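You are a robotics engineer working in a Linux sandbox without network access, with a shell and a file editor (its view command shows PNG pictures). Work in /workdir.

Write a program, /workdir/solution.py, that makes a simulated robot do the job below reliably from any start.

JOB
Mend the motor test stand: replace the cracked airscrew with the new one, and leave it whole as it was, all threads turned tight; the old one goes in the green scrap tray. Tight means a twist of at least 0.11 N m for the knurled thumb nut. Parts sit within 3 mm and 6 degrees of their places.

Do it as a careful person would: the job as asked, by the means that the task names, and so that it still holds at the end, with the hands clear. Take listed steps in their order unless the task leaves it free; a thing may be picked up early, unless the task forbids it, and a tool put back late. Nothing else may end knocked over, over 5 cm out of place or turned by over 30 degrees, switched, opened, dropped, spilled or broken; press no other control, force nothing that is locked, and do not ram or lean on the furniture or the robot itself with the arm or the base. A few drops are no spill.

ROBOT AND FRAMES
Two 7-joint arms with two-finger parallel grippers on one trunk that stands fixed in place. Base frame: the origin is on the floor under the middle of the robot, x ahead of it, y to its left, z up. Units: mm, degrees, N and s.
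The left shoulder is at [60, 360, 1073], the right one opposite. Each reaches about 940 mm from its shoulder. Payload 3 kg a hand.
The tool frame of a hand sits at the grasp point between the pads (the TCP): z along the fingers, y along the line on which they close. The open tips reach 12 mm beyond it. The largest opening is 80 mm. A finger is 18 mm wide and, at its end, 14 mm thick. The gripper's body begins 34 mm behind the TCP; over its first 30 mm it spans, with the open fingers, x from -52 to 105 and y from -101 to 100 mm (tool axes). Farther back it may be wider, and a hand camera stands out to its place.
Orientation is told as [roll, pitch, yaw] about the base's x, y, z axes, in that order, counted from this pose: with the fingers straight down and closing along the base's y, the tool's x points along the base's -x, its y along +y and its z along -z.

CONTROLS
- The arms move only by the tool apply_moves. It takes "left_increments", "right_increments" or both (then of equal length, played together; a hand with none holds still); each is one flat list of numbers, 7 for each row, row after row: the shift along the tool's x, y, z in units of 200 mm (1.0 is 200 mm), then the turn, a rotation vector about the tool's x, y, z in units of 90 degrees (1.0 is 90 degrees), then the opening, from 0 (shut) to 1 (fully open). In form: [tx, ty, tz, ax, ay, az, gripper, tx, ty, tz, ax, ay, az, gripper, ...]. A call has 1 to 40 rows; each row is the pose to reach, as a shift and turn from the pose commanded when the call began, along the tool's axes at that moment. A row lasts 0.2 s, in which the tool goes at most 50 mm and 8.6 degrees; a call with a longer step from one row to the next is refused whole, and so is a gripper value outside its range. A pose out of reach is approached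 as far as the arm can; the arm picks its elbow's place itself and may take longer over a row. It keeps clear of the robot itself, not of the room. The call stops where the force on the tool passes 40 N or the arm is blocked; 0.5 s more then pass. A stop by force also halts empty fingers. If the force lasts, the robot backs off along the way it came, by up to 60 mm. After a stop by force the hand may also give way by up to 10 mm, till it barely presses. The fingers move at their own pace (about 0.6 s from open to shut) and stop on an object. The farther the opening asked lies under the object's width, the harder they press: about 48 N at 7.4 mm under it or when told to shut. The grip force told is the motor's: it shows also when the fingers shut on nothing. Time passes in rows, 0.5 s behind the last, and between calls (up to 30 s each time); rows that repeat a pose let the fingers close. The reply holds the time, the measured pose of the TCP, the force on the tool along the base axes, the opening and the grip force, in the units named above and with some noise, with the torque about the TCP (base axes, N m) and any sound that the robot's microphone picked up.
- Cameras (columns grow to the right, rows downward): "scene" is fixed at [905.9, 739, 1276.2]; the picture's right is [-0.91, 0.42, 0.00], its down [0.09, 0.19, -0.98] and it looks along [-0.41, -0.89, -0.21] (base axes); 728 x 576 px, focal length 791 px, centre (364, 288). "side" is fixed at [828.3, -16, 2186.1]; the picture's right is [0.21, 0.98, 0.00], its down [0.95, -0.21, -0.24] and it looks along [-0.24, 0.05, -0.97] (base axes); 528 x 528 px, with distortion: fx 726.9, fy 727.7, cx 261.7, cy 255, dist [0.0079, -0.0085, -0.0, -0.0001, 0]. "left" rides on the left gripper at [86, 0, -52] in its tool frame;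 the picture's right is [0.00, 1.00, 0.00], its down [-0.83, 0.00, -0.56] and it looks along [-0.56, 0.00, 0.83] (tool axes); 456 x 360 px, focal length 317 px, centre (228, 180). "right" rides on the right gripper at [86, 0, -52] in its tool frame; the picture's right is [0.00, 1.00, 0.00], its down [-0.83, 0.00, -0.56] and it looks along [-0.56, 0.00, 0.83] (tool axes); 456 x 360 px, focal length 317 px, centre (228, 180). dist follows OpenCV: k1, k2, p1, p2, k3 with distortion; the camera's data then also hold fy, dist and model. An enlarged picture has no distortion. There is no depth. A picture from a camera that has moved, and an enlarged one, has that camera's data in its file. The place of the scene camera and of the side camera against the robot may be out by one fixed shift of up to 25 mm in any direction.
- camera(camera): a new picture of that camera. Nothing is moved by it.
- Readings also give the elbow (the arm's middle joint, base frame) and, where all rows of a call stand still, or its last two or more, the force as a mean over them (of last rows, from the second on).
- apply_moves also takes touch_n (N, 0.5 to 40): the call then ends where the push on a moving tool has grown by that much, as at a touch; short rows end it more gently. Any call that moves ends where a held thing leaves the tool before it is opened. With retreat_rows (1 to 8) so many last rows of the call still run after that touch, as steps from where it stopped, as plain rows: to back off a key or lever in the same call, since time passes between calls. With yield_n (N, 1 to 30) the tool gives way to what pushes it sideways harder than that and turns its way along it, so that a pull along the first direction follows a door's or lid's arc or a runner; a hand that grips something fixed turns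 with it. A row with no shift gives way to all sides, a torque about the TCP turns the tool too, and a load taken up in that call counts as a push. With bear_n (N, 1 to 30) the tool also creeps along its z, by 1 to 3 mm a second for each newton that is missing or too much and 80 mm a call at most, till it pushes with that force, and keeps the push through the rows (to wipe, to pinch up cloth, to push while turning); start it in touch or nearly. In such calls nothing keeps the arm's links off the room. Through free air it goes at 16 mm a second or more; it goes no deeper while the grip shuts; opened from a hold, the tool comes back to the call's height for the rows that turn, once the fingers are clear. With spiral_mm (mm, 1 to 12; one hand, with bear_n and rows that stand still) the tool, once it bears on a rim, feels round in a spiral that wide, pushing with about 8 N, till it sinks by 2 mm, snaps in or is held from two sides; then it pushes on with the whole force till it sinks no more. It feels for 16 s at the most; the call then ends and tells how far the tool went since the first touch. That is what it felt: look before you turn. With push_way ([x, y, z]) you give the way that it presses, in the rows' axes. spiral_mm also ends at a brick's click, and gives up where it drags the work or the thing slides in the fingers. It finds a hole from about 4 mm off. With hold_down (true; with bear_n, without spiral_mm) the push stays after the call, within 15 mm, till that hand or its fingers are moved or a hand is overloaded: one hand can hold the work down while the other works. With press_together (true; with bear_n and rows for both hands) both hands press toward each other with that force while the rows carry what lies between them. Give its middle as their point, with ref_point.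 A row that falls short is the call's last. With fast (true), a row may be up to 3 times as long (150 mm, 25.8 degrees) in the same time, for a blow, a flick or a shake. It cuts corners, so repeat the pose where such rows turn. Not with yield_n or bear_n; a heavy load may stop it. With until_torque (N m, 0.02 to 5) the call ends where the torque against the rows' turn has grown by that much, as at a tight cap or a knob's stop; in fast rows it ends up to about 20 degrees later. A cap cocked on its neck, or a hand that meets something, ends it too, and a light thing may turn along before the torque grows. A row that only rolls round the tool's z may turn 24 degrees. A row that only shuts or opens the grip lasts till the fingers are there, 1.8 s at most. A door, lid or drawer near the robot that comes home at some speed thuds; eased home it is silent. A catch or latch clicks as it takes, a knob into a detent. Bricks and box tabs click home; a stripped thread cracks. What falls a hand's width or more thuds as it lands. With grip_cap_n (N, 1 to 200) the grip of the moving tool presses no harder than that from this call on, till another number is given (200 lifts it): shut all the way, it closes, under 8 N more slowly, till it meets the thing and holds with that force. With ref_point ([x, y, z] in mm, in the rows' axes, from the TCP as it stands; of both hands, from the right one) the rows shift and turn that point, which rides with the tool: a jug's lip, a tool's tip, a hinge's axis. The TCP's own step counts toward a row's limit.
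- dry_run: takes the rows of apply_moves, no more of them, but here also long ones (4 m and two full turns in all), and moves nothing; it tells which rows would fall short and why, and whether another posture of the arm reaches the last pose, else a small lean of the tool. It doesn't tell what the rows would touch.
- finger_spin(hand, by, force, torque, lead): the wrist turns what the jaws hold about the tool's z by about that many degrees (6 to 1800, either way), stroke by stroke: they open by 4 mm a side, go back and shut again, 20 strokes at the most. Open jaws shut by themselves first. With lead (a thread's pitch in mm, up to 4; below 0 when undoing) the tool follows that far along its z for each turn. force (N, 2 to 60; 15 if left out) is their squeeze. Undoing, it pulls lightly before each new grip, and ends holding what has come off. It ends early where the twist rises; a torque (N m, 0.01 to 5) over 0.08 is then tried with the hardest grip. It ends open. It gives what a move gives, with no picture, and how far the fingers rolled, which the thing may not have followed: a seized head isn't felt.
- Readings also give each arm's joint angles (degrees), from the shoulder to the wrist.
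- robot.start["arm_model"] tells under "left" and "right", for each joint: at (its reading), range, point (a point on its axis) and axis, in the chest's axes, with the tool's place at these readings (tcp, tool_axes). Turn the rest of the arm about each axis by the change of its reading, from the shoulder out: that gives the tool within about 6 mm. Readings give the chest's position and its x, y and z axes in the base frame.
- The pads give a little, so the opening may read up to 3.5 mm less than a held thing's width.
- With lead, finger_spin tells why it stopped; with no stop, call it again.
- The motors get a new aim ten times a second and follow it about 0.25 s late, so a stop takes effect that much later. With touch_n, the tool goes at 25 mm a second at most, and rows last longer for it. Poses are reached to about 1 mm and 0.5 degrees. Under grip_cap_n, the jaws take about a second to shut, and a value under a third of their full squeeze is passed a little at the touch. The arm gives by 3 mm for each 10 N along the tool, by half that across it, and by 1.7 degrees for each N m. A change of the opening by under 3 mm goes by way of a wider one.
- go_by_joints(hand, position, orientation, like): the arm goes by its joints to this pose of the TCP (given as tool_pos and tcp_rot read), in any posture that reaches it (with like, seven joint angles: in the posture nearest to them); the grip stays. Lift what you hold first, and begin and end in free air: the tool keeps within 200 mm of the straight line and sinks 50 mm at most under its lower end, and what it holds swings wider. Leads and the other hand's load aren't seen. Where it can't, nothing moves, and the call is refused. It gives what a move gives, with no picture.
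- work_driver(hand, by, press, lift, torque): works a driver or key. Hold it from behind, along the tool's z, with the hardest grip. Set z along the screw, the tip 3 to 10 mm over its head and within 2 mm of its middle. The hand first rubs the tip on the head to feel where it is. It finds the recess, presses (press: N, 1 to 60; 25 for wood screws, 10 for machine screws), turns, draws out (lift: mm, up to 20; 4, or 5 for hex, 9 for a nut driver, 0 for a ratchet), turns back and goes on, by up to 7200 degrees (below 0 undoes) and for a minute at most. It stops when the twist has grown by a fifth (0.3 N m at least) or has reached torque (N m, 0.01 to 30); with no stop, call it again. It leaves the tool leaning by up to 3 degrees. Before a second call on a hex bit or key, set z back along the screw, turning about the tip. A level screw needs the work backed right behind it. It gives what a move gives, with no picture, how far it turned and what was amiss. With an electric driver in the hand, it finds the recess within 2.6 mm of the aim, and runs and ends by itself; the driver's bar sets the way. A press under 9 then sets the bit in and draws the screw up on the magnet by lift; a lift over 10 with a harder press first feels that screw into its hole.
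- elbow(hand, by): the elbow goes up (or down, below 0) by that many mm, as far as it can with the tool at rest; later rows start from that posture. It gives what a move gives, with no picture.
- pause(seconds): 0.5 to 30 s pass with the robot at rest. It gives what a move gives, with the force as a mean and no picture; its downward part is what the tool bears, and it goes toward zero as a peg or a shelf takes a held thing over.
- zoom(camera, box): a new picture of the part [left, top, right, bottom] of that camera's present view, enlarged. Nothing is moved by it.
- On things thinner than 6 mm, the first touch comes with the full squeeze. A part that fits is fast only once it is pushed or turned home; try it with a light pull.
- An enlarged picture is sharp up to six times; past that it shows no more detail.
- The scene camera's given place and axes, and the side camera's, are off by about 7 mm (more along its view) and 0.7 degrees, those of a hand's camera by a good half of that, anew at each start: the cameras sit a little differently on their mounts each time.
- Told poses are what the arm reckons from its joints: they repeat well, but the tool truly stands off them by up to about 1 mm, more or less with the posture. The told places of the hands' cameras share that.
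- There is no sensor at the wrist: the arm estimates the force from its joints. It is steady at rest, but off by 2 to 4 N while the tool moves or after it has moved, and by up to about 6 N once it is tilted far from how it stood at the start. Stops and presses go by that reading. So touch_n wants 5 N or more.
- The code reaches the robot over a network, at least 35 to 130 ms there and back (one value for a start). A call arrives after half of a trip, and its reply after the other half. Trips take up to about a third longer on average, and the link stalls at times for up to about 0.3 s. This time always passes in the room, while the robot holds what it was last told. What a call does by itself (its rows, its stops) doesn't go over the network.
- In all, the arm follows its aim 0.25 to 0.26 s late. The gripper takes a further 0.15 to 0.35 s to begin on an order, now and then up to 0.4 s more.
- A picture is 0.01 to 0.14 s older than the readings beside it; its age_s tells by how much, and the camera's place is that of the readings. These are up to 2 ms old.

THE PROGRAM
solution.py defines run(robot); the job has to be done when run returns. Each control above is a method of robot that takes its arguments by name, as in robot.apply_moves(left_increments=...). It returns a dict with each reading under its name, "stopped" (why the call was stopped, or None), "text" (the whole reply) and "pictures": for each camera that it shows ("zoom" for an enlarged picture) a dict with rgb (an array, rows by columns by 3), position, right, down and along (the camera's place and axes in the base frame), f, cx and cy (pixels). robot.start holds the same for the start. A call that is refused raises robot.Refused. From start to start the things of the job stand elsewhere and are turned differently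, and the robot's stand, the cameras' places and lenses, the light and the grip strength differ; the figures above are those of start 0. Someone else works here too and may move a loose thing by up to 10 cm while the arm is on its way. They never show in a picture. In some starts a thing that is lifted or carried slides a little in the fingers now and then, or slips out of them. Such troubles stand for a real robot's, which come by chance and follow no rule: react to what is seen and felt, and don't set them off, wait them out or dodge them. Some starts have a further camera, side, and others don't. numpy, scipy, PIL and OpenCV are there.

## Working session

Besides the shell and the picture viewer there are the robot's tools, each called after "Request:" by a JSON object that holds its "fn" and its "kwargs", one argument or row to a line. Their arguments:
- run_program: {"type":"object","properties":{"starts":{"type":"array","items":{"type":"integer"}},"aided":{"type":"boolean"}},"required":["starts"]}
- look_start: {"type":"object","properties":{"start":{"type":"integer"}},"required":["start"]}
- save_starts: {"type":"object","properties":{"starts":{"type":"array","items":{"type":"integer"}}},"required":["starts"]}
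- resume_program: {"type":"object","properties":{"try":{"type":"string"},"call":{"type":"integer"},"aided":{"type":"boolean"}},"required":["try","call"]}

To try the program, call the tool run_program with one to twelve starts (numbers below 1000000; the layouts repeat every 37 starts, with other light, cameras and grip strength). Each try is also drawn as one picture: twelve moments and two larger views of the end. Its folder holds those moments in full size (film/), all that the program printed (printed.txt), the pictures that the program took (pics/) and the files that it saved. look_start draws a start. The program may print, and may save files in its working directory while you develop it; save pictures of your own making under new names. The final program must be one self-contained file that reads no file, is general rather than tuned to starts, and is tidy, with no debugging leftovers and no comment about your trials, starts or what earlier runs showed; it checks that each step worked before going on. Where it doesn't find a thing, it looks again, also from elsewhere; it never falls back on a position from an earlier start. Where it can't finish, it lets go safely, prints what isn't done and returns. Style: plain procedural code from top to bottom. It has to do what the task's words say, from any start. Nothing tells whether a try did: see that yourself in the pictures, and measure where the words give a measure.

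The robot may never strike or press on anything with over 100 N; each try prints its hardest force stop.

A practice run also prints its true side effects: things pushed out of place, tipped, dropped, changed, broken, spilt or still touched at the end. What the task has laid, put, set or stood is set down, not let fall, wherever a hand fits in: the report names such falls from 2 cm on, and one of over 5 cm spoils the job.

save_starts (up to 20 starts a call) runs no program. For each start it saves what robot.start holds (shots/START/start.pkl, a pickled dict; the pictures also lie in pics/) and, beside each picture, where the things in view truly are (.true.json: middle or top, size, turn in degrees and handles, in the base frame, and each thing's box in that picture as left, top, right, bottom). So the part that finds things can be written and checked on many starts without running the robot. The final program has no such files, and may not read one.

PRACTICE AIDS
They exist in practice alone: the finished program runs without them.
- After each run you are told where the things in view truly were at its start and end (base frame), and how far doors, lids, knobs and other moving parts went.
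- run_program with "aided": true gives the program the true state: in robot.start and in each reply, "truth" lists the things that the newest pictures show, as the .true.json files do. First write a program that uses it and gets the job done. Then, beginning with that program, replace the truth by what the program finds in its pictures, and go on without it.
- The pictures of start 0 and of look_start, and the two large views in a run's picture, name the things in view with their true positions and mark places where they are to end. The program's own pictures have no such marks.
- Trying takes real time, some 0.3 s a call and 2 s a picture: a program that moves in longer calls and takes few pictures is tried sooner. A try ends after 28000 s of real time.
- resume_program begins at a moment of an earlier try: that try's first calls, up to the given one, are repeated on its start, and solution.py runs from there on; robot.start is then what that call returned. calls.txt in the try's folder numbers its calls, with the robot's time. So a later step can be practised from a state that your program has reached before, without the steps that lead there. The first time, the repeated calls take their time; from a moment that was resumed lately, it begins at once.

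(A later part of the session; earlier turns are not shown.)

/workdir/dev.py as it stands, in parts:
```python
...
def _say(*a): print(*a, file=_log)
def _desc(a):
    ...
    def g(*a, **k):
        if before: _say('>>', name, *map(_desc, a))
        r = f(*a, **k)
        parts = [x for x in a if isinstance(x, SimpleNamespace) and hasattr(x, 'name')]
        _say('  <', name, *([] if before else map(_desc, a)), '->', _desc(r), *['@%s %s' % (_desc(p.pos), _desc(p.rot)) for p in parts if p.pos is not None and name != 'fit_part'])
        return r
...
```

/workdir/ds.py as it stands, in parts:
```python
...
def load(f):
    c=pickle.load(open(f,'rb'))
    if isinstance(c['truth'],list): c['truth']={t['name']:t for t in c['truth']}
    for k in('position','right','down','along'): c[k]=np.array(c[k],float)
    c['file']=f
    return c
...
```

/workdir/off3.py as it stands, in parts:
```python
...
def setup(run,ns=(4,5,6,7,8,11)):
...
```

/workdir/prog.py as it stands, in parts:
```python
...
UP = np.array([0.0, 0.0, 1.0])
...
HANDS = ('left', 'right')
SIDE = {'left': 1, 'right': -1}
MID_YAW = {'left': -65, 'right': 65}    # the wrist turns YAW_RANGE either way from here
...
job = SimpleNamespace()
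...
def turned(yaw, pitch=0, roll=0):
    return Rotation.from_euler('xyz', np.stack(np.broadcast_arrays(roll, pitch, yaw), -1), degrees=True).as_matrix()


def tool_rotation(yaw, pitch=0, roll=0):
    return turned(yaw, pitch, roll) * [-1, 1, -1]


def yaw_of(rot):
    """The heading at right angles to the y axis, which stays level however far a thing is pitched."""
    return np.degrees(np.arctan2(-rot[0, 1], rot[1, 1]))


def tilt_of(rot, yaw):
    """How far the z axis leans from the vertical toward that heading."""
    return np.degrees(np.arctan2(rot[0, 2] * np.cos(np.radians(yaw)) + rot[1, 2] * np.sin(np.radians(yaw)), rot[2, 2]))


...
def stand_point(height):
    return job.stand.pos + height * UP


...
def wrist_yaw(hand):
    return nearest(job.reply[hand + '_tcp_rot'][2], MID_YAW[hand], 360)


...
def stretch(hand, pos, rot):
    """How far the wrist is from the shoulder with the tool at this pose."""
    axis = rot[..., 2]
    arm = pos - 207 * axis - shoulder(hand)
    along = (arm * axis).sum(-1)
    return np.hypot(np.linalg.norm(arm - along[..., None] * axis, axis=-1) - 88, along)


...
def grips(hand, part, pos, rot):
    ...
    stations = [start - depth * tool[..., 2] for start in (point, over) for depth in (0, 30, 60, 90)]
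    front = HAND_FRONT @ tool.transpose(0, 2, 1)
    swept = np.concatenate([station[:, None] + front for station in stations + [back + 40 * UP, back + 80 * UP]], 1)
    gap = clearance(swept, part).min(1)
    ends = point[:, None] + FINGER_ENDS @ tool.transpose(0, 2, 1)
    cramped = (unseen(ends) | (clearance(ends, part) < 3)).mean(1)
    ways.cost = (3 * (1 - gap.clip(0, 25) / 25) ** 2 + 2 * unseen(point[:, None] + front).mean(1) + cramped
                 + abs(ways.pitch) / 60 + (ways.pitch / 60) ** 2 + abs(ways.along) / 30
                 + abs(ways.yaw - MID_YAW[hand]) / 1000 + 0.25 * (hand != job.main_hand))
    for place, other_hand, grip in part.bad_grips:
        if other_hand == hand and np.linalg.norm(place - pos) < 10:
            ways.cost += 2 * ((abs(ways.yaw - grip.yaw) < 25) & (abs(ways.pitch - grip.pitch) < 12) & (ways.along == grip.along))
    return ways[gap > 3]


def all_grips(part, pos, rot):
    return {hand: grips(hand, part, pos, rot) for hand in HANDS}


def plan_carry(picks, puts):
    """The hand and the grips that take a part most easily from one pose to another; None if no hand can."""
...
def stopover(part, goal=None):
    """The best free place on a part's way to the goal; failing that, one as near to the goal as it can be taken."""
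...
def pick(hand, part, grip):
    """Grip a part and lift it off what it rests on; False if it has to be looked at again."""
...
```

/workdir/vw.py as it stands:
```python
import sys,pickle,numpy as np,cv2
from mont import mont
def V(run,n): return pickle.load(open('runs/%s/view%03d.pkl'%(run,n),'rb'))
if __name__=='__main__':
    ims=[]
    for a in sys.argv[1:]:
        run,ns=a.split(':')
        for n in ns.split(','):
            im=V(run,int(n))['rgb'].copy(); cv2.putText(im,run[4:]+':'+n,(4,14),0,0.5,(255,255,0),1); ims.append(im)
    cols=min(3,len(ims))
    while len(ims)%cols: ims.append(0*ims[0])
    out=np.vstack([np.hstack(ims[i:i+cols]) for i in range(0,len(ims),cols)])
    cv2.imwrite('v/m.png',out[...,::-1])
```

```bash
cd /workdir && cat parts/g_steps.py dev.py dropx.py off3.py t_spot.py o3.py
```

```text
# ---------------------------------------------------------------- the steps

def take_off_spinner():
    spinner = job.spinner
    find(spinner)
    if on_shaft(spinner.pos):
        _, plan, place = stopover(spinner)
        if pick(plan.hand, spinner, plan.pick):
            set_aside(plan.hand, place)
    return spinner.known and not on_shaft(spinner.pos)


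def take_off_nut():
    nut, hand = job.nut, job.main_hand
    find(nut)
    if on_shaft(nut.pos):
        place = stopover(nut)[2]
        grip = grasp_nut()
        if grip is None or not unscrew_nut(hand, grip):
            return False
        set_aside(hand, place)
    return nut.known and not on_shaft(nut.pos)


def unscrew_nut(hand, grip):
    """Spin the nut off its thread, turn the wrist back and lift the nut clear."""
    nut, offset = job.nut, job.nut.pos - tcp(hand)
    for by, force in [(-360, 30)] + [(-1080, 15)] * 4:
        if 'come off' in turn_nut(hand, by, force, 0.4):
            nut.pos = tcp(hand) + offset[2] * UP
            take_hold(hand, nut, grip)
            set_fingers(hand, nut.width - 9, grip_cap_n=40)
            go(hand, (at_height(tcp(hand), job.bench + SHAFT_TOP + nut.below - offset[2]), 2))
            go(hand, (tcp(hand), 2, grip.yaw, 0))
            lift_off_shaft(hand)
            return True
        go(hand, (at_height(job.stand.pos, tcp(hand)[2]), 5), within=1)
    return False


def scrap_old_airscrew():
    old, tray = job.old, job.tray
    find(tray)
    find(old)
    if lies_in_tray(old):
        return True
    bed = (TRAY_FLOOR + old.below) * UP
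    plan = fetch(old, (tray.pos + bed, tray.rot))
    hand, grip = plan.hand, plan.put
    travel(hand, approach(old, tray.pos + bed, tray.rot, grip)[0], grip.yaw, grip.pitch)
    if confirm_tray(take_view(hand)):
        grip.yaw = heading(old, tray.rot, grip.yaw)
        if set_down(hand, tray.pos + bed, turned(grip.yaw, 0 if old.rot[2, 2] > 0 else 180), grip, opening=8):
            return old.known and confirm_tray(take_view(hand)) and lies_in_tray(old)
    tray.known = False
    set_aside(hand)
    return False


def lies_in_tray(part):
    tips = (part.pos + np.outer([-89, 89], part.rot[:, 0]) - job.tray.pos) @ job.tray.rot
    return (np.abs(tips) < [108, 34, 18]).all()


def fit_new_airscrew():
    new = job.new
    plan = fetch(new, (stand_point(new.seat), turned(job.blade_yaw)))
    hand = plan.hand
    if new.rot[2, 2] < 0:
        raise Failed('the new airscrew lies upside down')
    if not slide_on(hand, plan.put, 10):
        set_aside(hand)
        return False
    measure_load(hand)
    error = nearest(yaw_of(load_pose(hand)[1]) - job.blade_yaw, 0, 180)
    if abs(error) > 1.5:
        move(hand, (tcp(hand) + 2 * UP, 1, wrist_yaw(hand) - error, job.arms[hand].pitch))
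        move(hand, (tcp(hand) - 5 * UP, 1), touch_n=5)
    let_go(hand, 16)
    return is_seated(hand, new) and abs(nearest(yaw_of(new.rot) - job.blade_yaw, 0, 180)) < 3.5


def fit_nut():
    nut, hand = job.nut, job.main_hand
    find(nut)
    if on_shaft(nut.pos):
        if grasp_nut() is None:
            return False
    else:
        plan = fetch(nut, (stand_point(nut.seat), np.eye(3)))
        if not slide_on(plan.hand, plan.put, 8):
            set_aside(plan.hand)
            return False
        if plan.hand != hand or plan.put.pitch != 0:
            let_go(plan.hand, 16)
            nut.pos, nut.rot, nut.known = at_height(job.stand.pos, nut.pos[2]), np.eye(3), True
            return False
    for _ in range(5):
        stop = turn_nut(hand, 900, 15, TIGHT)
        if stop:
            break
        go(hand, (stand_point(nut.seat + 9), 5), within=1)
    go(hand, (stand_point(nut.seat + 60), 15))
    return is_seated(hand, nut) and 'torque asked for' in stop


def fit_spinner():
    spinner = job.spinner
    plan = fetch(spinner, (stand_point(spinner.seat), np.eye(3)))
    job.heard = ''
    if not slide_on(plan.hand, plan.put, 14):
        set_aside(plan.hand)
        return False
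    let_go(plan.hand, 18)
    return is_seated(plan.hand, spinner) and 'snap' in job.heard


def persist(step):
    """Do a step until its own check passes, picking up again whatever slips."""
    for _ in range(8):
        try:
            if step():
                return
        except Slipped as slip:
            print(f'The {slip} slipped from the fingers.')
    raise Failed('it did not work in eight goes')


def withdraw():
    """Set down whatever is still held and take both hands away."""
    for hand in HANDS:
        try:
            if job.arms[hand].held:
                set_aside(hand)
        except (Failed, Slipped, job.robot.Refused) as trouble:
            print(f'The {hand} hand could not set its load down: {trouble}')
        try:
            if not job.arms[hand].resting:
                rest(hand)
        except (Failed, Slipped, job.robot.Refused) as trouble:
            print(f'The {hand} hand could not withdraw: {trouble}')


def thing(name, **facts):
    """A thing reaches below and above its position, and covers radius around a line that runs length either way.

    A part rests at one of its tilts, may be held at any of its leans, and serves as well when pitched by its period.
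    """
    usual = dict(length=0, below=0, seat=0, tilts=(0,), period=180, pos=None, rot=np.eye(3), known=False)
    return SimpleNamespace(**{**usual, **facts}, name=name, decoys=[], bad_grips=[])


def begin(robot):
    job.robot, job.reply, job.heard = robot, robot.start, ''
    job.bench = 1026.0                  # an upper bound until it is measured
    job.arms = {hand: SimpleNamespace(yaw=wrist_yaw(hand), pitch=0, opening=80, held=None, resting=False,
                                      camera=CAMERA_PLACE, calibrated=False) for hand in HANDS}
    airscrew = dict(outline=airscrew_outline, guesses=airscrew_guesses, least_score=0.33, radius=14, length=76,
                    below=5.5, above=5.5, width=18, seat=AIRSCREW_SEAT, play=5, tilts=(0, 180), leans=range(-15, 31, 5))
    job.old, job.new = thing('cracked airscrew', **airscrew), thing('new airscrew', **airscrew)
    job.spinner = thing('spinner', outline=spinner_outline, guesses=round_guesses, colour=is_red, profile=SPINNER, least_score=0.36,
                        radius=14, below=12, above=25, width=27, seat=SPINNER_SEAT, play=7,
                        tilts=(0, 106), leans=range(-120, 121, 5), period=360)
    job.nut = thing('thumb nut', outline=nut_outline, guesses=round_guesses, colour=is_brass, profile=NUT, least_score=0.3,
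                    radius=10, below=7.5, above=6.5, width=18.7, seat=NUT_SEAT, play=14,
                    tilts=(0, 90), leans=range(-90, 90, 5))
    job.tray = thing('scrap tray', outline=tray_outline, guesses=tray_guesses, least_score=0.15,
                     radius=42, length=72, above=25)
    job.stand, job.motor = thing('stand', radius=32, above=59), thing('motor', radius=21, above=SHAFT_TOP)
    job.things = [job.old, job.new, job.spinner, job.nut, job.tray]


def run(robot):
    begin(robot)
    steps = [('find the stand, the new airscrew and the tray', survey),
             ('take the spinner off', take_off_spinner),
             ('take the thumb nut off', take_off_nut),
             ('lay the cracked airscrew in the scrap tray', scrap_old_airscrew),
             ('fit the new airscrew', fit_new_airscrew),
             ('screw the thumb nut tight', fit_nut),
             ('push the spinner on', fit_spinner)]
    try:
        while steps:
            persist(steps[0][1])
            steps.pop(0)
        print('The stand is mended.')
    except (Failed, robot.Refused) as trouble:
        print(f'Stopped: {trouble}. Not done: ' + '; '.join(name for name, _ in steps) + '.')
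    withdraw()


# ================= development logging (not part of the final program)
import pickle as _pk, traceback as _tb, time as _tm
_log = open('log.txt', 'w', buffering=1)
_n = [0]
np.set_printoptions(suppress=True, precision=1, linewidth=200)
def _say(*a): print(*a, file=_log)
def _desc(a):
    if isinstance(a, SimpleNamespace):
        if hasattr(a, 'name'): return a.name
        if hasattr(a, 'rgb'): return 'view%d' % getattr(a, 'n', -1)
        return str({k: (round(float(v), 2) if not isinstance(v, str) else v) for k, v in vars(a).items()})
    if isinstance(a, np.ndarray): return str(a) if a.ndim == 1 else 'R(%.1f,%.2f)' % (yaw_of(a), a[2, 2])
    if isinstance(a, (tuple, list)): return '(' + ','.join(_desc(x) for x in a[:3]) + ')'
    if isinstance(a, float): return '%.2f' % a
    return getattr(a, '__name__', str(a))
def _wrap(name, before=False):
    f = globals()[name]
    def g(*a, **k):
        if before: _say('>>', name, *map(_desc, a))
        r = f(*a, **k)
        parts = [x for x in a if isinstance(x, SimpleNamespace) and hasattr(x, 'name')]
        _say('  <', name, *([] if before else map(_desc, a)), '->', _desc(r), *['@%s %s' % (_desc(p.pos), _desc(p.rot)) for p in parts if p.pos is not None and name != 'fit_part'])
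        return r
    g.__name__ = name
    globals()[name] = g
for _f in 'fit_part colour_share spot confirm confirm_tray held_airscrew is_seated stopover calibrate_camera'.split(): _wrap(_f)
for _f in 'pick set_down slide_on fetch take_off_spinner take_off_nut scrap_old_airscrew fit_new_airscrew fit_nut fit_spinner'.split(): _wrap(_f, True)
_order = order
def order(hand, control, /, **k):
    try: return _order(hand, control, **k)
    finally:
        r = job.reply
        extra = [l[:130] for l in r['text'].split('\n') if not l.startswith(('left', 'right', 't:', 'chest', 'stops so'))]
        held = job.arms[hand].held
        tr = [(t['centre'], t['yaw'], t['tilt']) for t in r.get('truth', []) if held and held.name in t['name']]
        _say('    ', hand[0], r['t'], r[hand + '_tool_pos'], r[hand + '_tcp_rot'], 'F', r[hand + '_contact_force'], 'o', r[hand + '_opening'], 'g', r[hand + '_grip_force'],
             {a: b for a, b in k.items() if 'incr' not in a} or '', extra or '', tr or '')
_take = take_view
def take_view(hand):
    v = _take(hand); _n[0] += 1; v.n = _n[0]
    d = dict(vars(v)); d.pop('edges'); d['rgb'] = v.rgb.round().astype(np.uint8); d['pose'] = pose(hand); d['hand'] = hand; d['opening'] = job.reply[hand + '_opening']
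    d['bench'] = getattr(job, 'bench', None); d['stand'] = job.stand.pos; d['truth'] = _last.get('truth')
    _pk.dump(d, open('view%03d.pkl' % v.n, 'wb')); _say('   view', v.n, hand)
    return v
_run = run
_last = {}
class _Spy:
    def __init__(self, r): self._r = r
    def __getattr__(self, n): return getattr(self._r, n)
    def camera(self, **k):
        r = self._r.camera(**k); _last['truth'] = r.get('truth'); return r
def run(robot):
    robot = _Spy(robot)
    t = _tm.time()
    try: _run(robot)
    except Exception: print(_tb.format_exc()[-900:])
    _say('END', job.stand.pos, getattr(job, 'blade_yaw', None), {h: job.arms[h].camera for h in HANDS})
    print('t', job.reply['t'], 'real', round(_tm.time() - t), 'views', _n[0])


# ================= drop experiment (development only)
_rng = np.random.default_rng()
_count = [None]
_send = send_rows
def send_rows(hand, motions, **options):
    arm = job.arms[hand]
    if arm.held and _count[0] is not None:
        if _count[0] < len(motions):
            k, _count[0] = _count[0], None
            motions = list(motions)[:k + 4]
            motions += motions[-1:] * 3
            rows = [float(v) for i, m in enumerate(motions) for v in (*m, 0 if i < k else (arm.held.width + 8) / 80)]
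            part, arm.held = arm.held, None
            order(hand, 'apply_moves', **{hand + '_increments': rows})
            arm.opening = 44
            part.pos, part.known = at_height(tcp(hand), job.bench), False
            job.reply = job.robot.pause(seconds=2)
            job.at = tcp(hand)
            raise Slipped(part.name)
        _count[0] -= len(motions)
    return _send(hand, motions, **options)
def _truth(part):
    return next((t for t in _last.get('truth') or [] if part.name in t['name']), None)
def _run(robot):
    begin(robot); survey(); o = job.stand.pos
    for step, part, rows in ((take_off_spinner, job.spinner, 20), (take_off_nut, job.nut, 34), (scrap_old_airscrew, job.old, 26), (fit_new_airscrew, job.new, 26)):
        for attempt in range(3):
            k = _count[0] = int(_rng.integers(3, rows))
            try:
                step(); print(part.name, 'no drop'); break
            except Slipped: pass
            except Failed as e: print('failed', e); return
            _count[0] = None
            hand = job.main_hand; t = None; n0 = _n[0] + 1
            for yaw in (0, -110, 70):
                view_from_above(hand, part.pos, yaw, 220); t = t or _truth(part)
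            if not t:
                for y in (170, -170):
                    view_from_above('left' if y > 0 else 'right', o + [0, y, 0], 0, 260); t = t or _truth(part)
            if t:
                c = np.array(t['centre'], float)
                h = min(HANDS, key=lambda h: stretch(h, c, tool_rotation(0)))
                for yaw in (MID_YAW[h], MID_YAW[h] + 90):
                    travel(h, in_reach(h, at_height(c, job.clear_height), tool_rotation(yaw)), yaw); take_view(h)
            print(part.name[:7], 'row', k, 'at', (getattr(job, 'at', o) - o).round().astype(int), '->', t and ((np.array(t['centre']) - o).round().astype(int), t['yaw'], 'tilt', t['tilt']), 'v', n0, _n[0])
            if t and apart(c, o) < 6 and c[2] > o[2] + 95 and part is not job.new:
                part.pos, part.known = stand_point(part.seat), True
                if part is job.nut: part.pos = stand_point(c[2] - o[2] - 7)
                continue
            break
    withdraw()
import pickle,time,glob,os,sys,numpy as np,cv2
import prog as P
from prog import *
from vw import V
np.set_printoptions(suppress=True,precision=1,linewidth=200)
def mk(run,n):
    d=V(run,n); v=SimpleNamespace(**d); v.rgb=d['rgb'].astype(np.float32); v.edges=edge_map(v.rgb); return v
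def fresh(): begin(SimpleNamespace(start=pickle.load(open('shots/0/start.pkl','rb'))))
def tr(v,name): return next((t for t in getattr(v,'truth',None) or [] if name in t['name']),None)
def setup(run,ns=(4,5,6,7,8,11)):
    fresh()
    vs=[mk(run,n) for n in ns]
    job.bench=vs[-1].bench; job.stand.pos=job.motor.pos=vs[-1].stand; job.stand.known=job.motor.known=True; job.main_hand='left'; job.blade_yaw=-65
    job.survey=[(v,bare_bench(v)) for v in vs]
    for p in (job.old,job.nut,job.spinner): p.pos,p.rot,p.known=stand_point(p.seat),turned(-65),True
    spot(vs[-1:],job.new); spot(vs[-1:],job.tray)
    return vs
from off3 import *
import re
which=sys.argv[1:] 
for s in (2,3,4,5,6,9,12,16,20,23,27,35):
    run='013_start%d'%s; setup(run)
    for line in open('runs/%s/printed.txt'%run):
        m=re.search(r'^(.{7}) row .* v (\d+) (\d+)',line)
        if not m or 'None' in line: continue
        part={'spinner':job.spinner,'thumb n':job.nut,'cracked':job.old,'new air':job.new}[m[1]]
        if which and m[1][0] not in which: continue
        n0,n1=int(m[2]),int(m[3]); vs=[mk(run,n) for n in range(n0,n1+1)]
        T=next((tr(v,part.name) for v in vs if tr(v,part.name)),None)
        if not T or T['centre'][2]<500: continue
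        job.old.known=False; job.new.known=part is job.old
        part.known=False; t=time.time(); used=0
        sc=[]
        f0=P.note_pose
        for k in range(2,len(vs)+1):
            if spot(vs[k-2:k],part) or spot(vs[k-2:k][::-1],part): used=k; break
        c=np.array(T['centre'],float)
        if not used: print(s,m[1],n0,'NOT FOUND',c-job.stand.pos,T['tilt']); continue
        mid=part.pos+(6.5*part.rot[:,2] if part is job.spinner else 0)
        best=np.mean([likeness(v,part,part.pos,part.rot) for v in vs[used-2:used]])
        print(s,m[1],n0,'k',used,(c-job.stand.pos).round(),'err',mid-c,'tilt %.0f/%d'%(tilt_of(part.rot,yaw_of(part.rot)),T['tilt']),'yaw %.0f/%d'%(yaw_of(part.rot),T['yaw']),'s %.2f'%best,'%.0fs'%(time.time()-t))
        keep=part.pos,part.rot; o=[]
        for v in vs[-2:]:
            part.pos,part.rot=keep; ok=confirm(v,part); mid=part.pos+(6.5*part.rot[:,2] if part is job.spinner else 0)
            o+=['|',mid-c,'%.0f %.0f %.2f'%(tilt_of(part.rot,yaw_of(part.rot)),yaw_of(part.rot),likeness(v,part,part.pos,part.rot))] if ok else ['| no']
        print('          ',*o)
from off2 import *
import json,glob,sys
def truth(s):
    T={}
    for f in glob.glob('shots/%d/pics/*.true.json'%s):
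        d=json.load(open(f)); d=d if isinstance(d,list) else d.get('things',d)
        for t in d: T[t['name']]=t
    return T
setup('012_start8'); o8=job.stand.pos.copy(); U=P.unseen
for s in range(37):
    T=truth(s)
    o=np.array(T['spinner']['centre'][:2]+[867.6]); P.unseen=lambda p:U(p-o+o8)
    job.stand.pos=job.motor.pos=o; job.old.pos=stand_point(98); job.old.rot=turned(-65)
    job.new.pos=o+[-10,-135,19]; job.new.rot=np.eye(3); job.new.known=True
    if 'green scrap tray' not in T: print(s,'none'); continue
    t=T['green scrap tray']
    job.tray.pos=np.array(t['top'][:2]+[867.6]); job.tray.rot=turned(t['yaw']+90); job.tray.known=True
    job.spinner.known=job.nut.known=True; job.spinner.pos=o+[60,120,0]; job.nut.pos=o+[-10,140,0]
    out=[s,o[:2],(job.tray.pos-o)[:2],round(yaw_of(job.tray.rot))]
    f=lambda pl:'%s p%d %d>%d c%.1f'%(pl.hand[0],pl.pitch,pl.pick_yaw,pl.put_yaw,pl.cost)
    t=time.time(); relay=False
    for part,goal in ((job.old,(job.tray.pos+4*UP,job.tray.rot)),(job.new,(stand_point(98),turned(-65)))):
        pl=plan_carry(part,(part.pos,part.rot),goal)
        if not pl:
            relay=True
            try: so=stopover(part,goal)
            except Failed: out.append('FAILED'); part.pos,part.rot=goal; continue
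            out+=['[',f(plan_carry(part,(part.pos,part.rot),so)),(so[0]-o)[:2],round(yaw_of(so[1])),']']; pl=plan_carry(part,so,goal)
        out.append((f(pl) if pl else 'again')+' |'); part.pos,part.rot=goal
    if relay or len(sys.argv)>1: print(*out,round(time.time()-t,1))
```

```bash
cd /workdir && python3 - <<'EOF'
s=open('dev.py').read()
s=s.replace("""        return str({k: (round(float(v), 2) if not isinstance(v, str) else v) for k, v in vars(a).items()})
""","""        return '{' + ' '.join('%s=%s' % (k, _desc(v)) for k, v in vars(a).items()) + '}'
    if isinstance(a, np.record): return 'G(y%.0f p%.0f l%d a%d c%.2f)' % tuple(a)
""")
s=s.replace("'fit_part colour_share spot confirm confirm_tray held_airscrew is_seated stopover calibrate_camera'","'spot confirm confirm_tray is_seated stopover calibrate_camera look_closely reach_down stand_in_view'")
s=s.replace("'pick set_down slide_on fetch take_off_spinner","'pick set_down set_aside slide_on fetch find grasp_nut measure_load take_off_spinner")
s=s.replace("_order = order\n","""_note_load = note_load
def note_load(hand, p, r):
    _note_load(hand, p, r); a = job.arms[hand]
    _say('  load', a.offset, 'tilt %.1f yaw %.1f' % (tilt_of(r, wrist_yaw(hand)), yaw_of(r)))
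_order = order
""")
open('dev.py','w').write(s)
EOF
cat > o3.py <<'EOF'
from off3 import *
import json
def truth(s):
    T={}
    for f in glob.glob('shots/%d/pics/*.true.json'%s):
        d=json.load(open(f)); d=d if isinstance(d,list) else d.get('things',d)
        for t in d: T[t['name']]=t
    return T
setup('014_start8' if os.path.exists('runs/014_start8') else '013_start9'); o8=job.stand.pos.copy(); U=P.unseen
G=lambda g:'y%.0f p%.0f a%d'%(g.yaw,g.pitch,g.along)
f=lambda pl:'%s %s>%s c%.1f'%(pl.hand[0],G(pl.pick),G(pl.put),pl.cost)
for s in map(int,sys.argv[1:]) if len(sys.argv)>1 else range(37):
    T=truth(s)
    o=np.array(T['spinner']['centre'][:2]+[867.6]); P.unseen=lambda p:U(p-o+o8)
    job.stand.pos=job.motor.pos=o; job.bench=o[2]
    job.main_hand=min(HANDS, key=lambda h: stretch(h, stand_point(123), tool_rotation(0)) - 60 * SIDE[h])
    for p in (job.old,job.nut,job.spinner): p.pos,p.rot,p.known=stand_point(p.seat),turned(-65),True
    job.new.pos=o+[-10,-135,22]; job.new.rot=np.eye(3); job.new.known=True
    if 'green scrap tray' not in T: print(s,'none'); continue
    t=T['green scrap tray']
    job.tray.pos=np.array(t['top'][:2]+[867.6]); job.tray.rot=turned(t['yaw']+90); job.tray.known=True
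    out=[s,o[:2].round().astype(int),job.main_hand[0],(job.tray.pos-o)[:2].round().astype(int)]
    t=time.time()
    try:
      for part in (job.spinner,job.nut):
        _,pl,place=stopover(part); out+=[(place[0]-o)[:2].astype(int)]+([f(pl)] if pl.pick.pitch or pl.hand!=job.main_hand else []); part.pos,part.rot=place
      for part,goal in ((job.old,(job.tray.pos+9.5*UP,job.tray.rot)),(job.new,(stand_point(103.5),turned(-65))),(job.nut,(stand_point(116.5),np.eye(3))),(job.spinner,(stand_point(123),np.eye(3)))):
        for k in range(3):
            pl=plan_carry(all_grips(part,part.pos,part.rot),all_grips(part,*goal))
            if pl: break
            _,pl,place=stopover(part,goal); out+=['[',f(pl),(place[0]-o)[:2].astype(int),round(yaw_of(place[1])),']']; part.pos,part.rot=place
        if part.length or pl.pick.pitch or pl.hand!=job.main_hand: out+=[f(pl),'|']
        part.pos,part.rot=goal
    except Failed as e: out.append('FAILED %s'%e)
    print(*out,round(time.time()-t,1))
EOF
ls runs | grep 014; time python3 o3.py
```

```text
014_start13
014_start14
014_start17
014_start19
014_start21
014_start22
014_start24
014_start25
014_start26
014_start28
014_start29
014_start30
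0 [610 155] l [  87 -233] [ 70 110] [-10 130] l y-110 p-15 a0>y-110 p-15 a0 c1.4 l y-65 p0 a0>y0 p0 a0 c2.9 | l y0 p0 a0>y-65 p0 a0 c2.5 | l y-110 p-15 a0>y-110 p-15 a0 c1.4 | 10.2
1 [710  55] l [  73 -220] [ 70 110] [-10 130] l y-110 p-15 a0>y-110 p-15 a0 c1.4 r y115 p-5 a0>y185 p-5 a0 c3.5 | l y0 p0 a0>y-65 p0 a0 c2.5 | l y-110 p-15 a0>y-110 p-15 a0 c1.4 | 10.8
2 [710  55] l [  32 -223] [ 70 110] [-10 130] l y-110 p-15 a0>y-110 p-15 a0 c1.4 r y115 p-5 a0>y180 p-5 a0 c3.9 | l y0 p0 a0>y-65 p0 a0 c2.5 | l y-110 p-15 a0>y-110 p-15 a0 c1.4 | 10.8
3 [610 105] l [  20 -207] [ 70 110] [-10 130] l y-110 p-15 a0>y-110 p-15 a0 c1.4 l y-65 p0 a0>y1 p0 a0 c3.2 | l y0 p0 a0>y-65 p0 a0 c2.7 | l y-110 p-15 a0>y-110 p-15 a0 c1.4 | 13.4
4 [610  55] l [  96 -224] [ 70 110] [-10 130] l y-110 p-15 a0>y-110 p-15 a0 c1.4 r y115 p0 a0>y189 p0 a0 c3.3 | l y0 p0 a0>y-65 p0 a0 c2.5 | l y-110 p-15 a0>y-110 p-15 a0 c1.4 | 14.1
5 [660   5] l [ -18 -237] [ 70 110] [-10 130] l y-110 p-15 a0>y-110 p-15 a0 c1.4 r y-65 p0 a0>y-5 p0 a0 c3.8 | l y0 p0 a0>y-65 p0 a0 c2.5 | l y-110 p-15 a0>y-110 p-15 a0 c1.4 | 13.5
6 [710 205] l [  -5 -246] [ 70 110] [-10 130] l y-110 p-15 a0>y-110 p-15 a0 c1.4 l y-65 p0 a0>y-3 p0 a0 c3.3 | l y0 p0 a0>y-65 p0 a0 c2.5 | l y-110 p-15 a0>y-110 p-15 a0 c1.4 | 10.2
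7 [710 105] l [   0 -251] [ 70 110] [-10 130] l y-110 p-15 a0>y-110 p-15 a0 c1.4 l y-65 p15 a0>y-175 p15 a0 c4.0 | l y0 p0 a0>y-65 p0 a0 c2.5 | l y-110 p-15 a0>y-110 p-15 a0 c1.4 | 8.8
8 [760 155] l [  86 -209] [ 70 110] [-10 130] l y-110 p-15 a0>y-110 p-15 a0 c1.4 [ l y-65 p0 a0>y-90 p0 a0 c2.2 [-120 -180] 90 ] r y90 p20 a0>y181 p20 a0 c5.3 | l y0 p0 a0>y-65 p0 a0 c2.5 | l y-110 p-15 a0>y-110 p-15 a0 c1.4 | 8.9
9 [710 155] l [  20 -223] [ 70 110] [-10 130] l y-110 p-15 a0>y-110 p-15 a0 c1.4 l y-65 p-5 a0>y-7 p-5 a0 c3.4 | l y0 p0 a0>y-65 p0 a0 c2.5 | l y-110 p-15 a0>y-110 p-15 a0 c1.4 | 7.4
10 [760 155] l [  35 -241] [ 70 110] [-10 130] l y-110 p-15 a0>y-110 p-15 a0 c1.4 [ l y-65 p0 a0>y-30 p0 a0 c0.7 [-60 120] 150 ] l y-210 p25 a0>y-181 p25 a0 c4.0 | l y0 p0 a0>y-65 p0 a0 c2.5 | l y-110 p-15 a0>y-110 p-15 a0 c1.4 | 9.9
11 [760 105] l [  48 -216] [ 70 110] [-10 130] l y-110 p-15 a0>y-110 p-15 a0 c1.4 [ l y-65 p0 a0>y-75 p0 a0 c1.0 [-100   60] 105 ] r y105 p-5 a0>y3 p-5 a0 c4.0 | l y0 p-5 a0>y-65 p-5 a0 c2.7 | l y-110 p-15 a0>y-110 p-15 a0 c1.4 | 10.8
12 [610 205] l [ -48 -221] [ 70 110] [-10 130] l y-110 p-15 a0>y-110 p-15 a0 c1.4 l y-65 p0 a0>y3 p0 a0 c3.1 | l y0 p0 a0>y-65 p0 a0 c2.5 | l y-110 p-15 a0>y-110 p-15 a0 c1.4 | 8.9
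13 [610 205] l [  75 -231] [ 70 110] [-10 130] l y-110 p-15 a0>y-110 p-15 a0 c1.4 l y-65 p0 a0>y-10 p0 a0 c2.8 | l y0 p0 a0>y-65 p0 a0 c2.5 | l y-110 p-15 a0>y-110 p-15 a0 c1.4 | 9.0
14 [710 105] l [  19 -243] [ 70 110] [-10 130] l y-110 p-15 a0>y-110 p-15 a0 c1.4 l y-65 p20 a0>y-170 p20 a0 c4.3 | l y0 p0 a0>y-65 p0 a0 c2.5 | l y-110 p-15 a0>y-110 p-15 a0 c1.4 | 8.7
15 [760  55] l [ -20 -242] [ 50 110] [ 80 100] l y-110 p5 a0>y-170 p5 a0 c1.1 [ l y-65 p0 a0>y-75 p0 a0 c0.8 [-80  80] 105 ] r y-75 p5 a0>y2 p5 a0 c3.8 | l y0 p-10 a0>y-65 p-10 a0 c2.9 | l y-170 p5 a0>y-110 p5 a0 c1.1 | 11.3
16 [660 155] l [ -19 -231] [ 70 110] [-10 130] l y-110 p-15 a0>y-110 p-15 a0 c1.4 l y-65 p0 a0>y-1 p0 a0 c3.2 | l y0 p0 a0>y-65 p0 a0 c2.5 | l y-110 p-15 a0>y-110 p-15 a0 c1.4 | 10.9
17 [710  55] l [  80 -221] [ 70 110] [-10 130] l y-110 p-15 a0>y-110 p-15 a0 c1.4 r y115 p-5 a0>y176 p-5 a0 c3.5 | l y0 p0 a0>y-65 p0 a0 c2.5 | l y-110 p-15 a0>y-110 p-15 a0 c1.4 | 9.3
18 [760 105] l [ -11 -227] [ 70 110] [-10 130] l y-110 p-15 a0>y-110 p-15 a0 c1.4 [ l y-65 p0 a0>y-30 p0 a0 c0.7 [-60 120] 150 ] l y-210 p20 a0>y-194 p20 a0 c3.8 | l y0 p-5 a0>y-65 p-5 a0 c2.7 | l y-110 p-15 a0>y-110 p-15 a0 c1.4 | 10.4
19 [760  55] l [  59 -226] [ 50 110] [ 80 100] l y-110 p5 a0>y-170 p5 a0 c1.1 [ l y-65 p0 a0>y-75 p0 a0 c0.9 [-100   80] 105 ] r y105 p0 a0>y187 p0 a0 c3.4 | l y0 p-10 a0>y-65 p-10 a0 c2.9 | l y-170 p5 a0>y-110 p5 a0 c1.1 | 8.6
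20 [660   5] l [ -12 -224] [ 70 110] [-10 130] l y-110 p-15 a0>y-110 p-15 a0 c1.4 r y-65 p0 a0>y2 p0 a0 c3.9 | l y0 p0 a0>y-65 p0 a0 c2.5 | l y-110 p-15 a0>y-110 p-15 a0 c1.4 | 13.5
21 [710  55] l [ -48 -233] [ 70 110] [-10 130] l y-110 p-15 a0>y-110 p-15 a0 c1.4 l y-65 p-10 a0>y9 p-10 a0 c3.5 | l y0 p0 a0>y-65 p0 a0 c2.5 | l y-110 p-15 a0>y-110 p-15 a0 c1.4 | 8.2
22 [760 105] l [  28 -229] [ 70 110] [-10 130] l y-110 p-15 a0>y-110 p-15 a0 c1.4 [ l y-65 p0 a0>y-75 p0 a0 c1.0 [-100   60] 105 ] r y105 p-5 a0>y172 p-5 a0 c4.0 | l y0 p-5 a0>y-65 p-5 a0 c2.7 | l y-110 p-15 a0>y-110 p-15 a0 c1.4 | 9.5
23 [660 105] l [ -21 -229] [ 70 110] [-10 130] l y-110 p-15 a0>y-110 p-15 a0 c1.4 l y-65 p0 a0>y14 p0 a0 c3.2 | l y0 p0 a0>y-65 p0 a0 c2.5 | l y-110 p-15 a0>y-110 p-15 a0 c1.4 | 9.4
24 [710  55] l [  76 -233] [ 70 110] [-10 130] l y-110 p-15 a0>y-110 p-15 a0 c1.4 r y115 p-5 a0>y175 p-5 a0 c3.6 | l y0 p0 a0>y-65 p0 a0 c2.5 | l y-110 p-15 a0>y-110 p-15 a0 c1.4 | 9.7
25 [760 105] l [  24 -222] [ 70 110] [-10 130] l y-110 p-15 a0>y-110 p-15 a0 c1.4 [ l y-65 p0 a0>y-75 p0 a0 c1.0 [-100   60] 105 ] r y105 p-5 a0>y181 p-5 a0 c4.1 | l y0 p-5 a0>y-65 p-5 a0 c2.7 | l y-110 p-15 a0>y-110 p-15 a0 c1.4 | 10.5
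26 [660 155] l [  79 -241] [ 70 110] [-10 130] l y-110 p-15 a0>y-110 p-15 a0 c1.4 l y-65 p-10 a0>y-4 p-10 a0 c3.3 | l y0 p0 a0>y-65 p0 a0 c2.5 | l y-110 p-15 a0>y-110 p-15 a0 c1.4 | 7.6
27 [660 155] l [ -23 -229] [ 70 110] [-10 130] l y-110 p-15 a0>y-110 p-15 a0 c1.4 l y-65 p0 a0>y-15 p0 a0 c3.1 | l y0 p0 a0>y-65 p0 a0 c2.5 | l y-110 p-15 a0>y-110 p-15 a0 c1.4 | 7.5
28 [710  55] l [  69 -226] [ 70 110] [-10 130] l y-110 p-15 a0>y-110 p-15 a0 c1.4 r y115 p-5 a0>y169 p-5 a0 c3.7 | l y0 p0 a0>y-65 p0 a0 c2.5 | l y-110 p-15 a0>y-110 p-15 a0 c1.4 | 8.1
29 [760  55] l [  49 -218] [ 50 110] [ 80 100] l y-110 p5 a0>y-170 p5 a0 c1.1 [ l y-65 p0 a0>y-75 p0 a0 c0.9 [-100   80] 105 ] r y105 p0 a0>y171 p0 a0 c3.4 | l y0 p-10 a0>y-65 p-10 a0 c3.2 | l y-170 p5 a0>y-110 p5 a0 c1.1 | 11.2
30 [660  55] l [  18 -230] [ 70 110] [-10 130] l y-110 p-15 a0>y-110 p-15 a0 c1.4 l y-65 p-10 a0>y-12 p-10 a0 c3.6 | l y0 p0 a0>y-65 p0 a0 c2.5 | l y-110 p-15 a0>y-110 p-15 a0 c1.4 | 12.4
31 [710 205] l [  42 -237] [ 70 110] [-10 130] l y-110 p-15 a0>y-110 p-15 a0 c1.4 l y-65 p-5 a0>y7 p-5 a0 c3.4 | l y0 p0 a0>y-65 p0 a0 c2.5 | l y-110 p-15 a0>y-110 p-15 a0 c1.4 | 8.0
32 [710   5] l [  90 -226] [ 70 110] [-10 130] l y-110 p-15 a0>y-110 p-15 a0 c1.4 r y115 p0 a0>y173 p0 a0 c3.4 | l y0 p-10 a0>y-65 p-10 a0 c2.9 | l y-110 p-15 a0>y-110 p-15 a0 c1.4 | 8.3
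33 [660 105] l [  39 -236] [ 70 110] [-10 130] l y-110 p-15 a0>y-110 p-15 a0 c1.4 l y-65 p-5 a0>y-7 p-5 a0 c3.4 | l y0 p0 a0>y-65 p0 a0 c2.5 | l y-110 p-15 a0>y-110 p-15 a0 c1.4 | 11.6
34 [710   5] l [ -42 -226] [ 70 110] [-10 130] l y-110 p-15 a0>y-110 p-15 a0 c1.4 r y-65 p0 a0>y-13 p0 a0 c3.8 | l y0 p-10 a0>y-65 p-10 a0 c2.9 | l y-110 p-15 a0>y-110 p-15 a0 c1.4 | 10.4
35 [660 105] l [ -23 -251] [ 70 110] [-10 130] l y-110 p-15 a0>y-110 p-15 a0 c1.4 l y-65 p0 a0>y4 p0 a0 c3.3 | l y0 p0 a0>y-65 p0 a0 c2.5 | l y-110 p-15 a0>y-110 p-15 a0 c1.4 | 7.5
36 [760  55] l [  20 -243] [ 50 110] [ 80 100] l y-110 p5 a0>y-170 p5 a0 c1.1 [ l y-65 p0 a0>y-75 p0 a0 c0.8 [-80  80] 105 ] r y-75 p5 a0>y6 p5 a0 c3.8 | l y0 p-10 a0>y-65 p-10 a0 c2.9 | l y-170 p5 a0>y-110 p5 a0 c1.1 | 9.9
real	6m13.599s
user	5m56.993s
sys	0m18.075s
```

```bash
cd /workdir && time python3 t_spot.py c n 2>&1 | cut -c1-200
```

```text
2 cracked 37 k 2 [  35. -231.    9.] err [-0.5  0.3  1.8] tilt 0/0 yaw 175/-4 s 0.58 7s
           | [-0.4 -1.2  3. ] 0 177 0.60 | [0.  0.3 1.4] 0 176 0.57
2 new air 43 k 2 [-35. -84.   5.] err [-0.6  1.   0.8] tilt 180/180 yaw 156/-24 s 0.56 9s
           | [0.3 0.6 0.8] 180 157 0.72 | [-0.2  0.3  0.8] 180 157 0.64
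4 cracked 37 k 2 [  78. -114.    5.] err [ 3.1 -1.7  0.6] tilt 180/180 yaw 145/-35 s 0.56 4s
           | [ 1.4 -0.8  0.6] 180 146 0.65 | [1.7 0.5 0.6] 180 146 0.68
6 cracked 25 k 2 [ -0.  -0. 103.] err [1.5 2.  0.3] tilt 0/0 yaw 114/-66 s 0.43 5s
           | [0.3 1.3 0.3] 0 114 0.47 | [ 0.2 -0.4  0.3] 0 114 0.50
6 cracked 31 k 2 [ -0.  -0. 103.] err [0.6 1.7 0.3] tilt 0/0 yaw 114/-66 s 0.43 5s
           | [-0.1  0.6  0.3] 0 114 0.47 | [-0.8 -0.7  0.3] 0 114 0.49
6 cracked 37 k 2 [ -0.  -1. 103.] err [0.6 2.5 0.3] tilt 0/0 yaw -67/-66 s 0.43 5s
           | [-0.3  1.7  0.3] 0 -67 0.45 | [-0.8  0.1  0.3] 0 -67 0.49
9 cracked 25 k 2 [  0.   1. 103.] err [ 0.2 -0.9  0. ] tilt 0/0 yaw -64/-64 s 0.45 5s
           | [-0.2 -0.4  0. ] 0 -64 0.45 | [-0.4 -1.5  0. ] 0 -64 0.53
9 cracked 31 k 2 [  42. -117.   14.] err [-0.5 -0.9  0.2] tilt 9/10 yaw 57/-123 s 0.50 4s
           | [-1.1 -0.5  1.5] 9 57 0.48 | [-1.8 -1.8  1.8] 9 57 0.56
12 cracked 25 k 2 [ -0.  -0. 104.] err [ 1.   2.1 -0.2] tilt 0/0 yaw -65/-65 s 0.40 5s
           | [-0.7  0.9 -0.2] 0 -65 0.44 | [-0.8 -0.7 -0.2] 0 -66 0.55
12 cracked 31 k 2 [ -0.  -0. 104.] err [ 0.8  2.1 -0.2] tilt 0/0 yaw -65/-65 s 0.41 4s
           | [-0.3  1.1 -0.2] 0 -65 0.42 | [-0.6 -0.1 -0.2] 0 -65 0.52
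12 new air 45 NOT FOUND [30.9 35.9 33.7] 90
16 cracked 25 k 2 [ -14. -219.   10.] err [3.5 2.5 3.4] tilt 0/0 yaw 6/-174 s 0.55 6s
           | [ 0.7 -0.6  3.4] 0 7 0.60 | [0.3 1.3 1.7] 0 6 0.62
16 new air 31 k 2 [ -0.  -0. 104.] err [ 1.5  2.  -0.3] tilt 0/0 yaw 106/-73 s 0.46 4s
           | [ 0.7  1.  -0.3] 0 106 0.56 | [-0.2  1.  -0.3] 0 106 0.57
20 cracked 25 k 2 [ -14. -226.    9.] err [ 0.5 -0.9 -3.4] tilt 0/0 yaw 3/3 s 0.63 5s
           | [ 0.2 -1.8  3.3] 0 3 0.62 | [0.2 1.  1.4] 0 2 0.64
20 new air 32 k 2 [ -10. -137.   22.] err [ -2.3 -88.2 -12.9] tilt 0/0 yaw 3/-12 s 0.64 12s
           | no | [ -4.1 -86.6 -12.2] 0 2 0.64
23 cracked 31 k 2 [-49. -76.   7.] err [ 0.7  1.3 -1.1] tilt -4/4 yaw 172/-8 s 0.54 6s
           | [-0.4  0.8 -1.1] -4 172 0.44 | [-0.5 -0.3 -1.1] -4 172 0.43
27 cracked 25 k 2 [-37. -84.   6.] err [-0.1  1.7 -0. ] tilt 0/0 yaw 4/-176 s 0.53 12s
           | [ 0.9  0.5 -0. ] 0 4 0.53 | [-1.1  0.2 -0. ] 0 4 0.49
27 new air 31 k 2 [-37. -70.   7.] err [ 0.2  1.4 -1. ] tilt 180/177 yaw 153/-27 s 0.46 9s
           | [ 1.4  0.7 -1. ] 180 152 0.60 | [-0.6  1.3 -1. ] 180 154 0.60
35 cracked 25 k 2 [ -0.  -0. 103.] err [-0.2  0.9  0.1] tilt 0/0 yaw -65/-65 s 0.48 4s
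           | [-0.   0.8  0.1] 0 -65 0.47 | [-0.1 -0.4  0.1] 0 -65 0.58
35 cracked 31 k 5 [ -18. -233.   26.] err [ 0.2  0.4 -1.1] tilt 0/14 yaw 138/139 s 0.35 32s
           | [ 0.5  3.8 -7.6] 0 139 0.47 | [ 1.3  1.1 -0.9] 0 140 0.43
35 new air 39 k 2 [ -0.  -0. 103.] err [0.7 0.6 0.1] tilt 0/0 yaw 116/-64 s 0.38 6s
           | [0.6 0.9 0.1] 0 116 0.57 | [ 0.5 -0.2  0.1] 0 116 0.60
real	3m48.075s
user	5m18.524s
sys	0m4.809s
```

```bash
cd /workdir && python3 - <<'EOF'
s=open('parts/d_plan.py').read()
s=s.replace("""                 + abs(ways.yaw - MID_YAW[hand]) / 1000 + 0.25 * (hand != job.main_hand))
""","""                 + abs(ways.yaw - MID_YAW[hand]) / 1000 + 0.25 * (hand != job.main_hand)
                 + (part is job.nut) * (ways.lean != 0))
""")
open('parts/d_plan.py','w').write(s)
EOF
cat parts/*.py > prog.py; python3 o3.py 0 15 | cut -c1-400; sh build.sh; cat build.sh; python3 -c "import ast;ast.parse(open('solution.py').read())"
```

```text
0 [610 155] l [  87 -233] [ 70 110] [  0 130] l y-65 p0 a0>y0 p0 a0 c2.9 | l y0 p0 a0>y-65 p0 a0 c2.5 | 9.7
15 [760  55] l [ -20 -242] [ 50 110] [  0 130] [ l y-65 p0 a0>y-75 p0 a0 c0.8 [-80  80] 105 ] r y-75 p5 a0>y2 p5 a0 c3.8 | l y0 p-10 a0>y-65 p-10 a0 c2.9 | 10.8
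cat prog.py dev.py > solution.py
```

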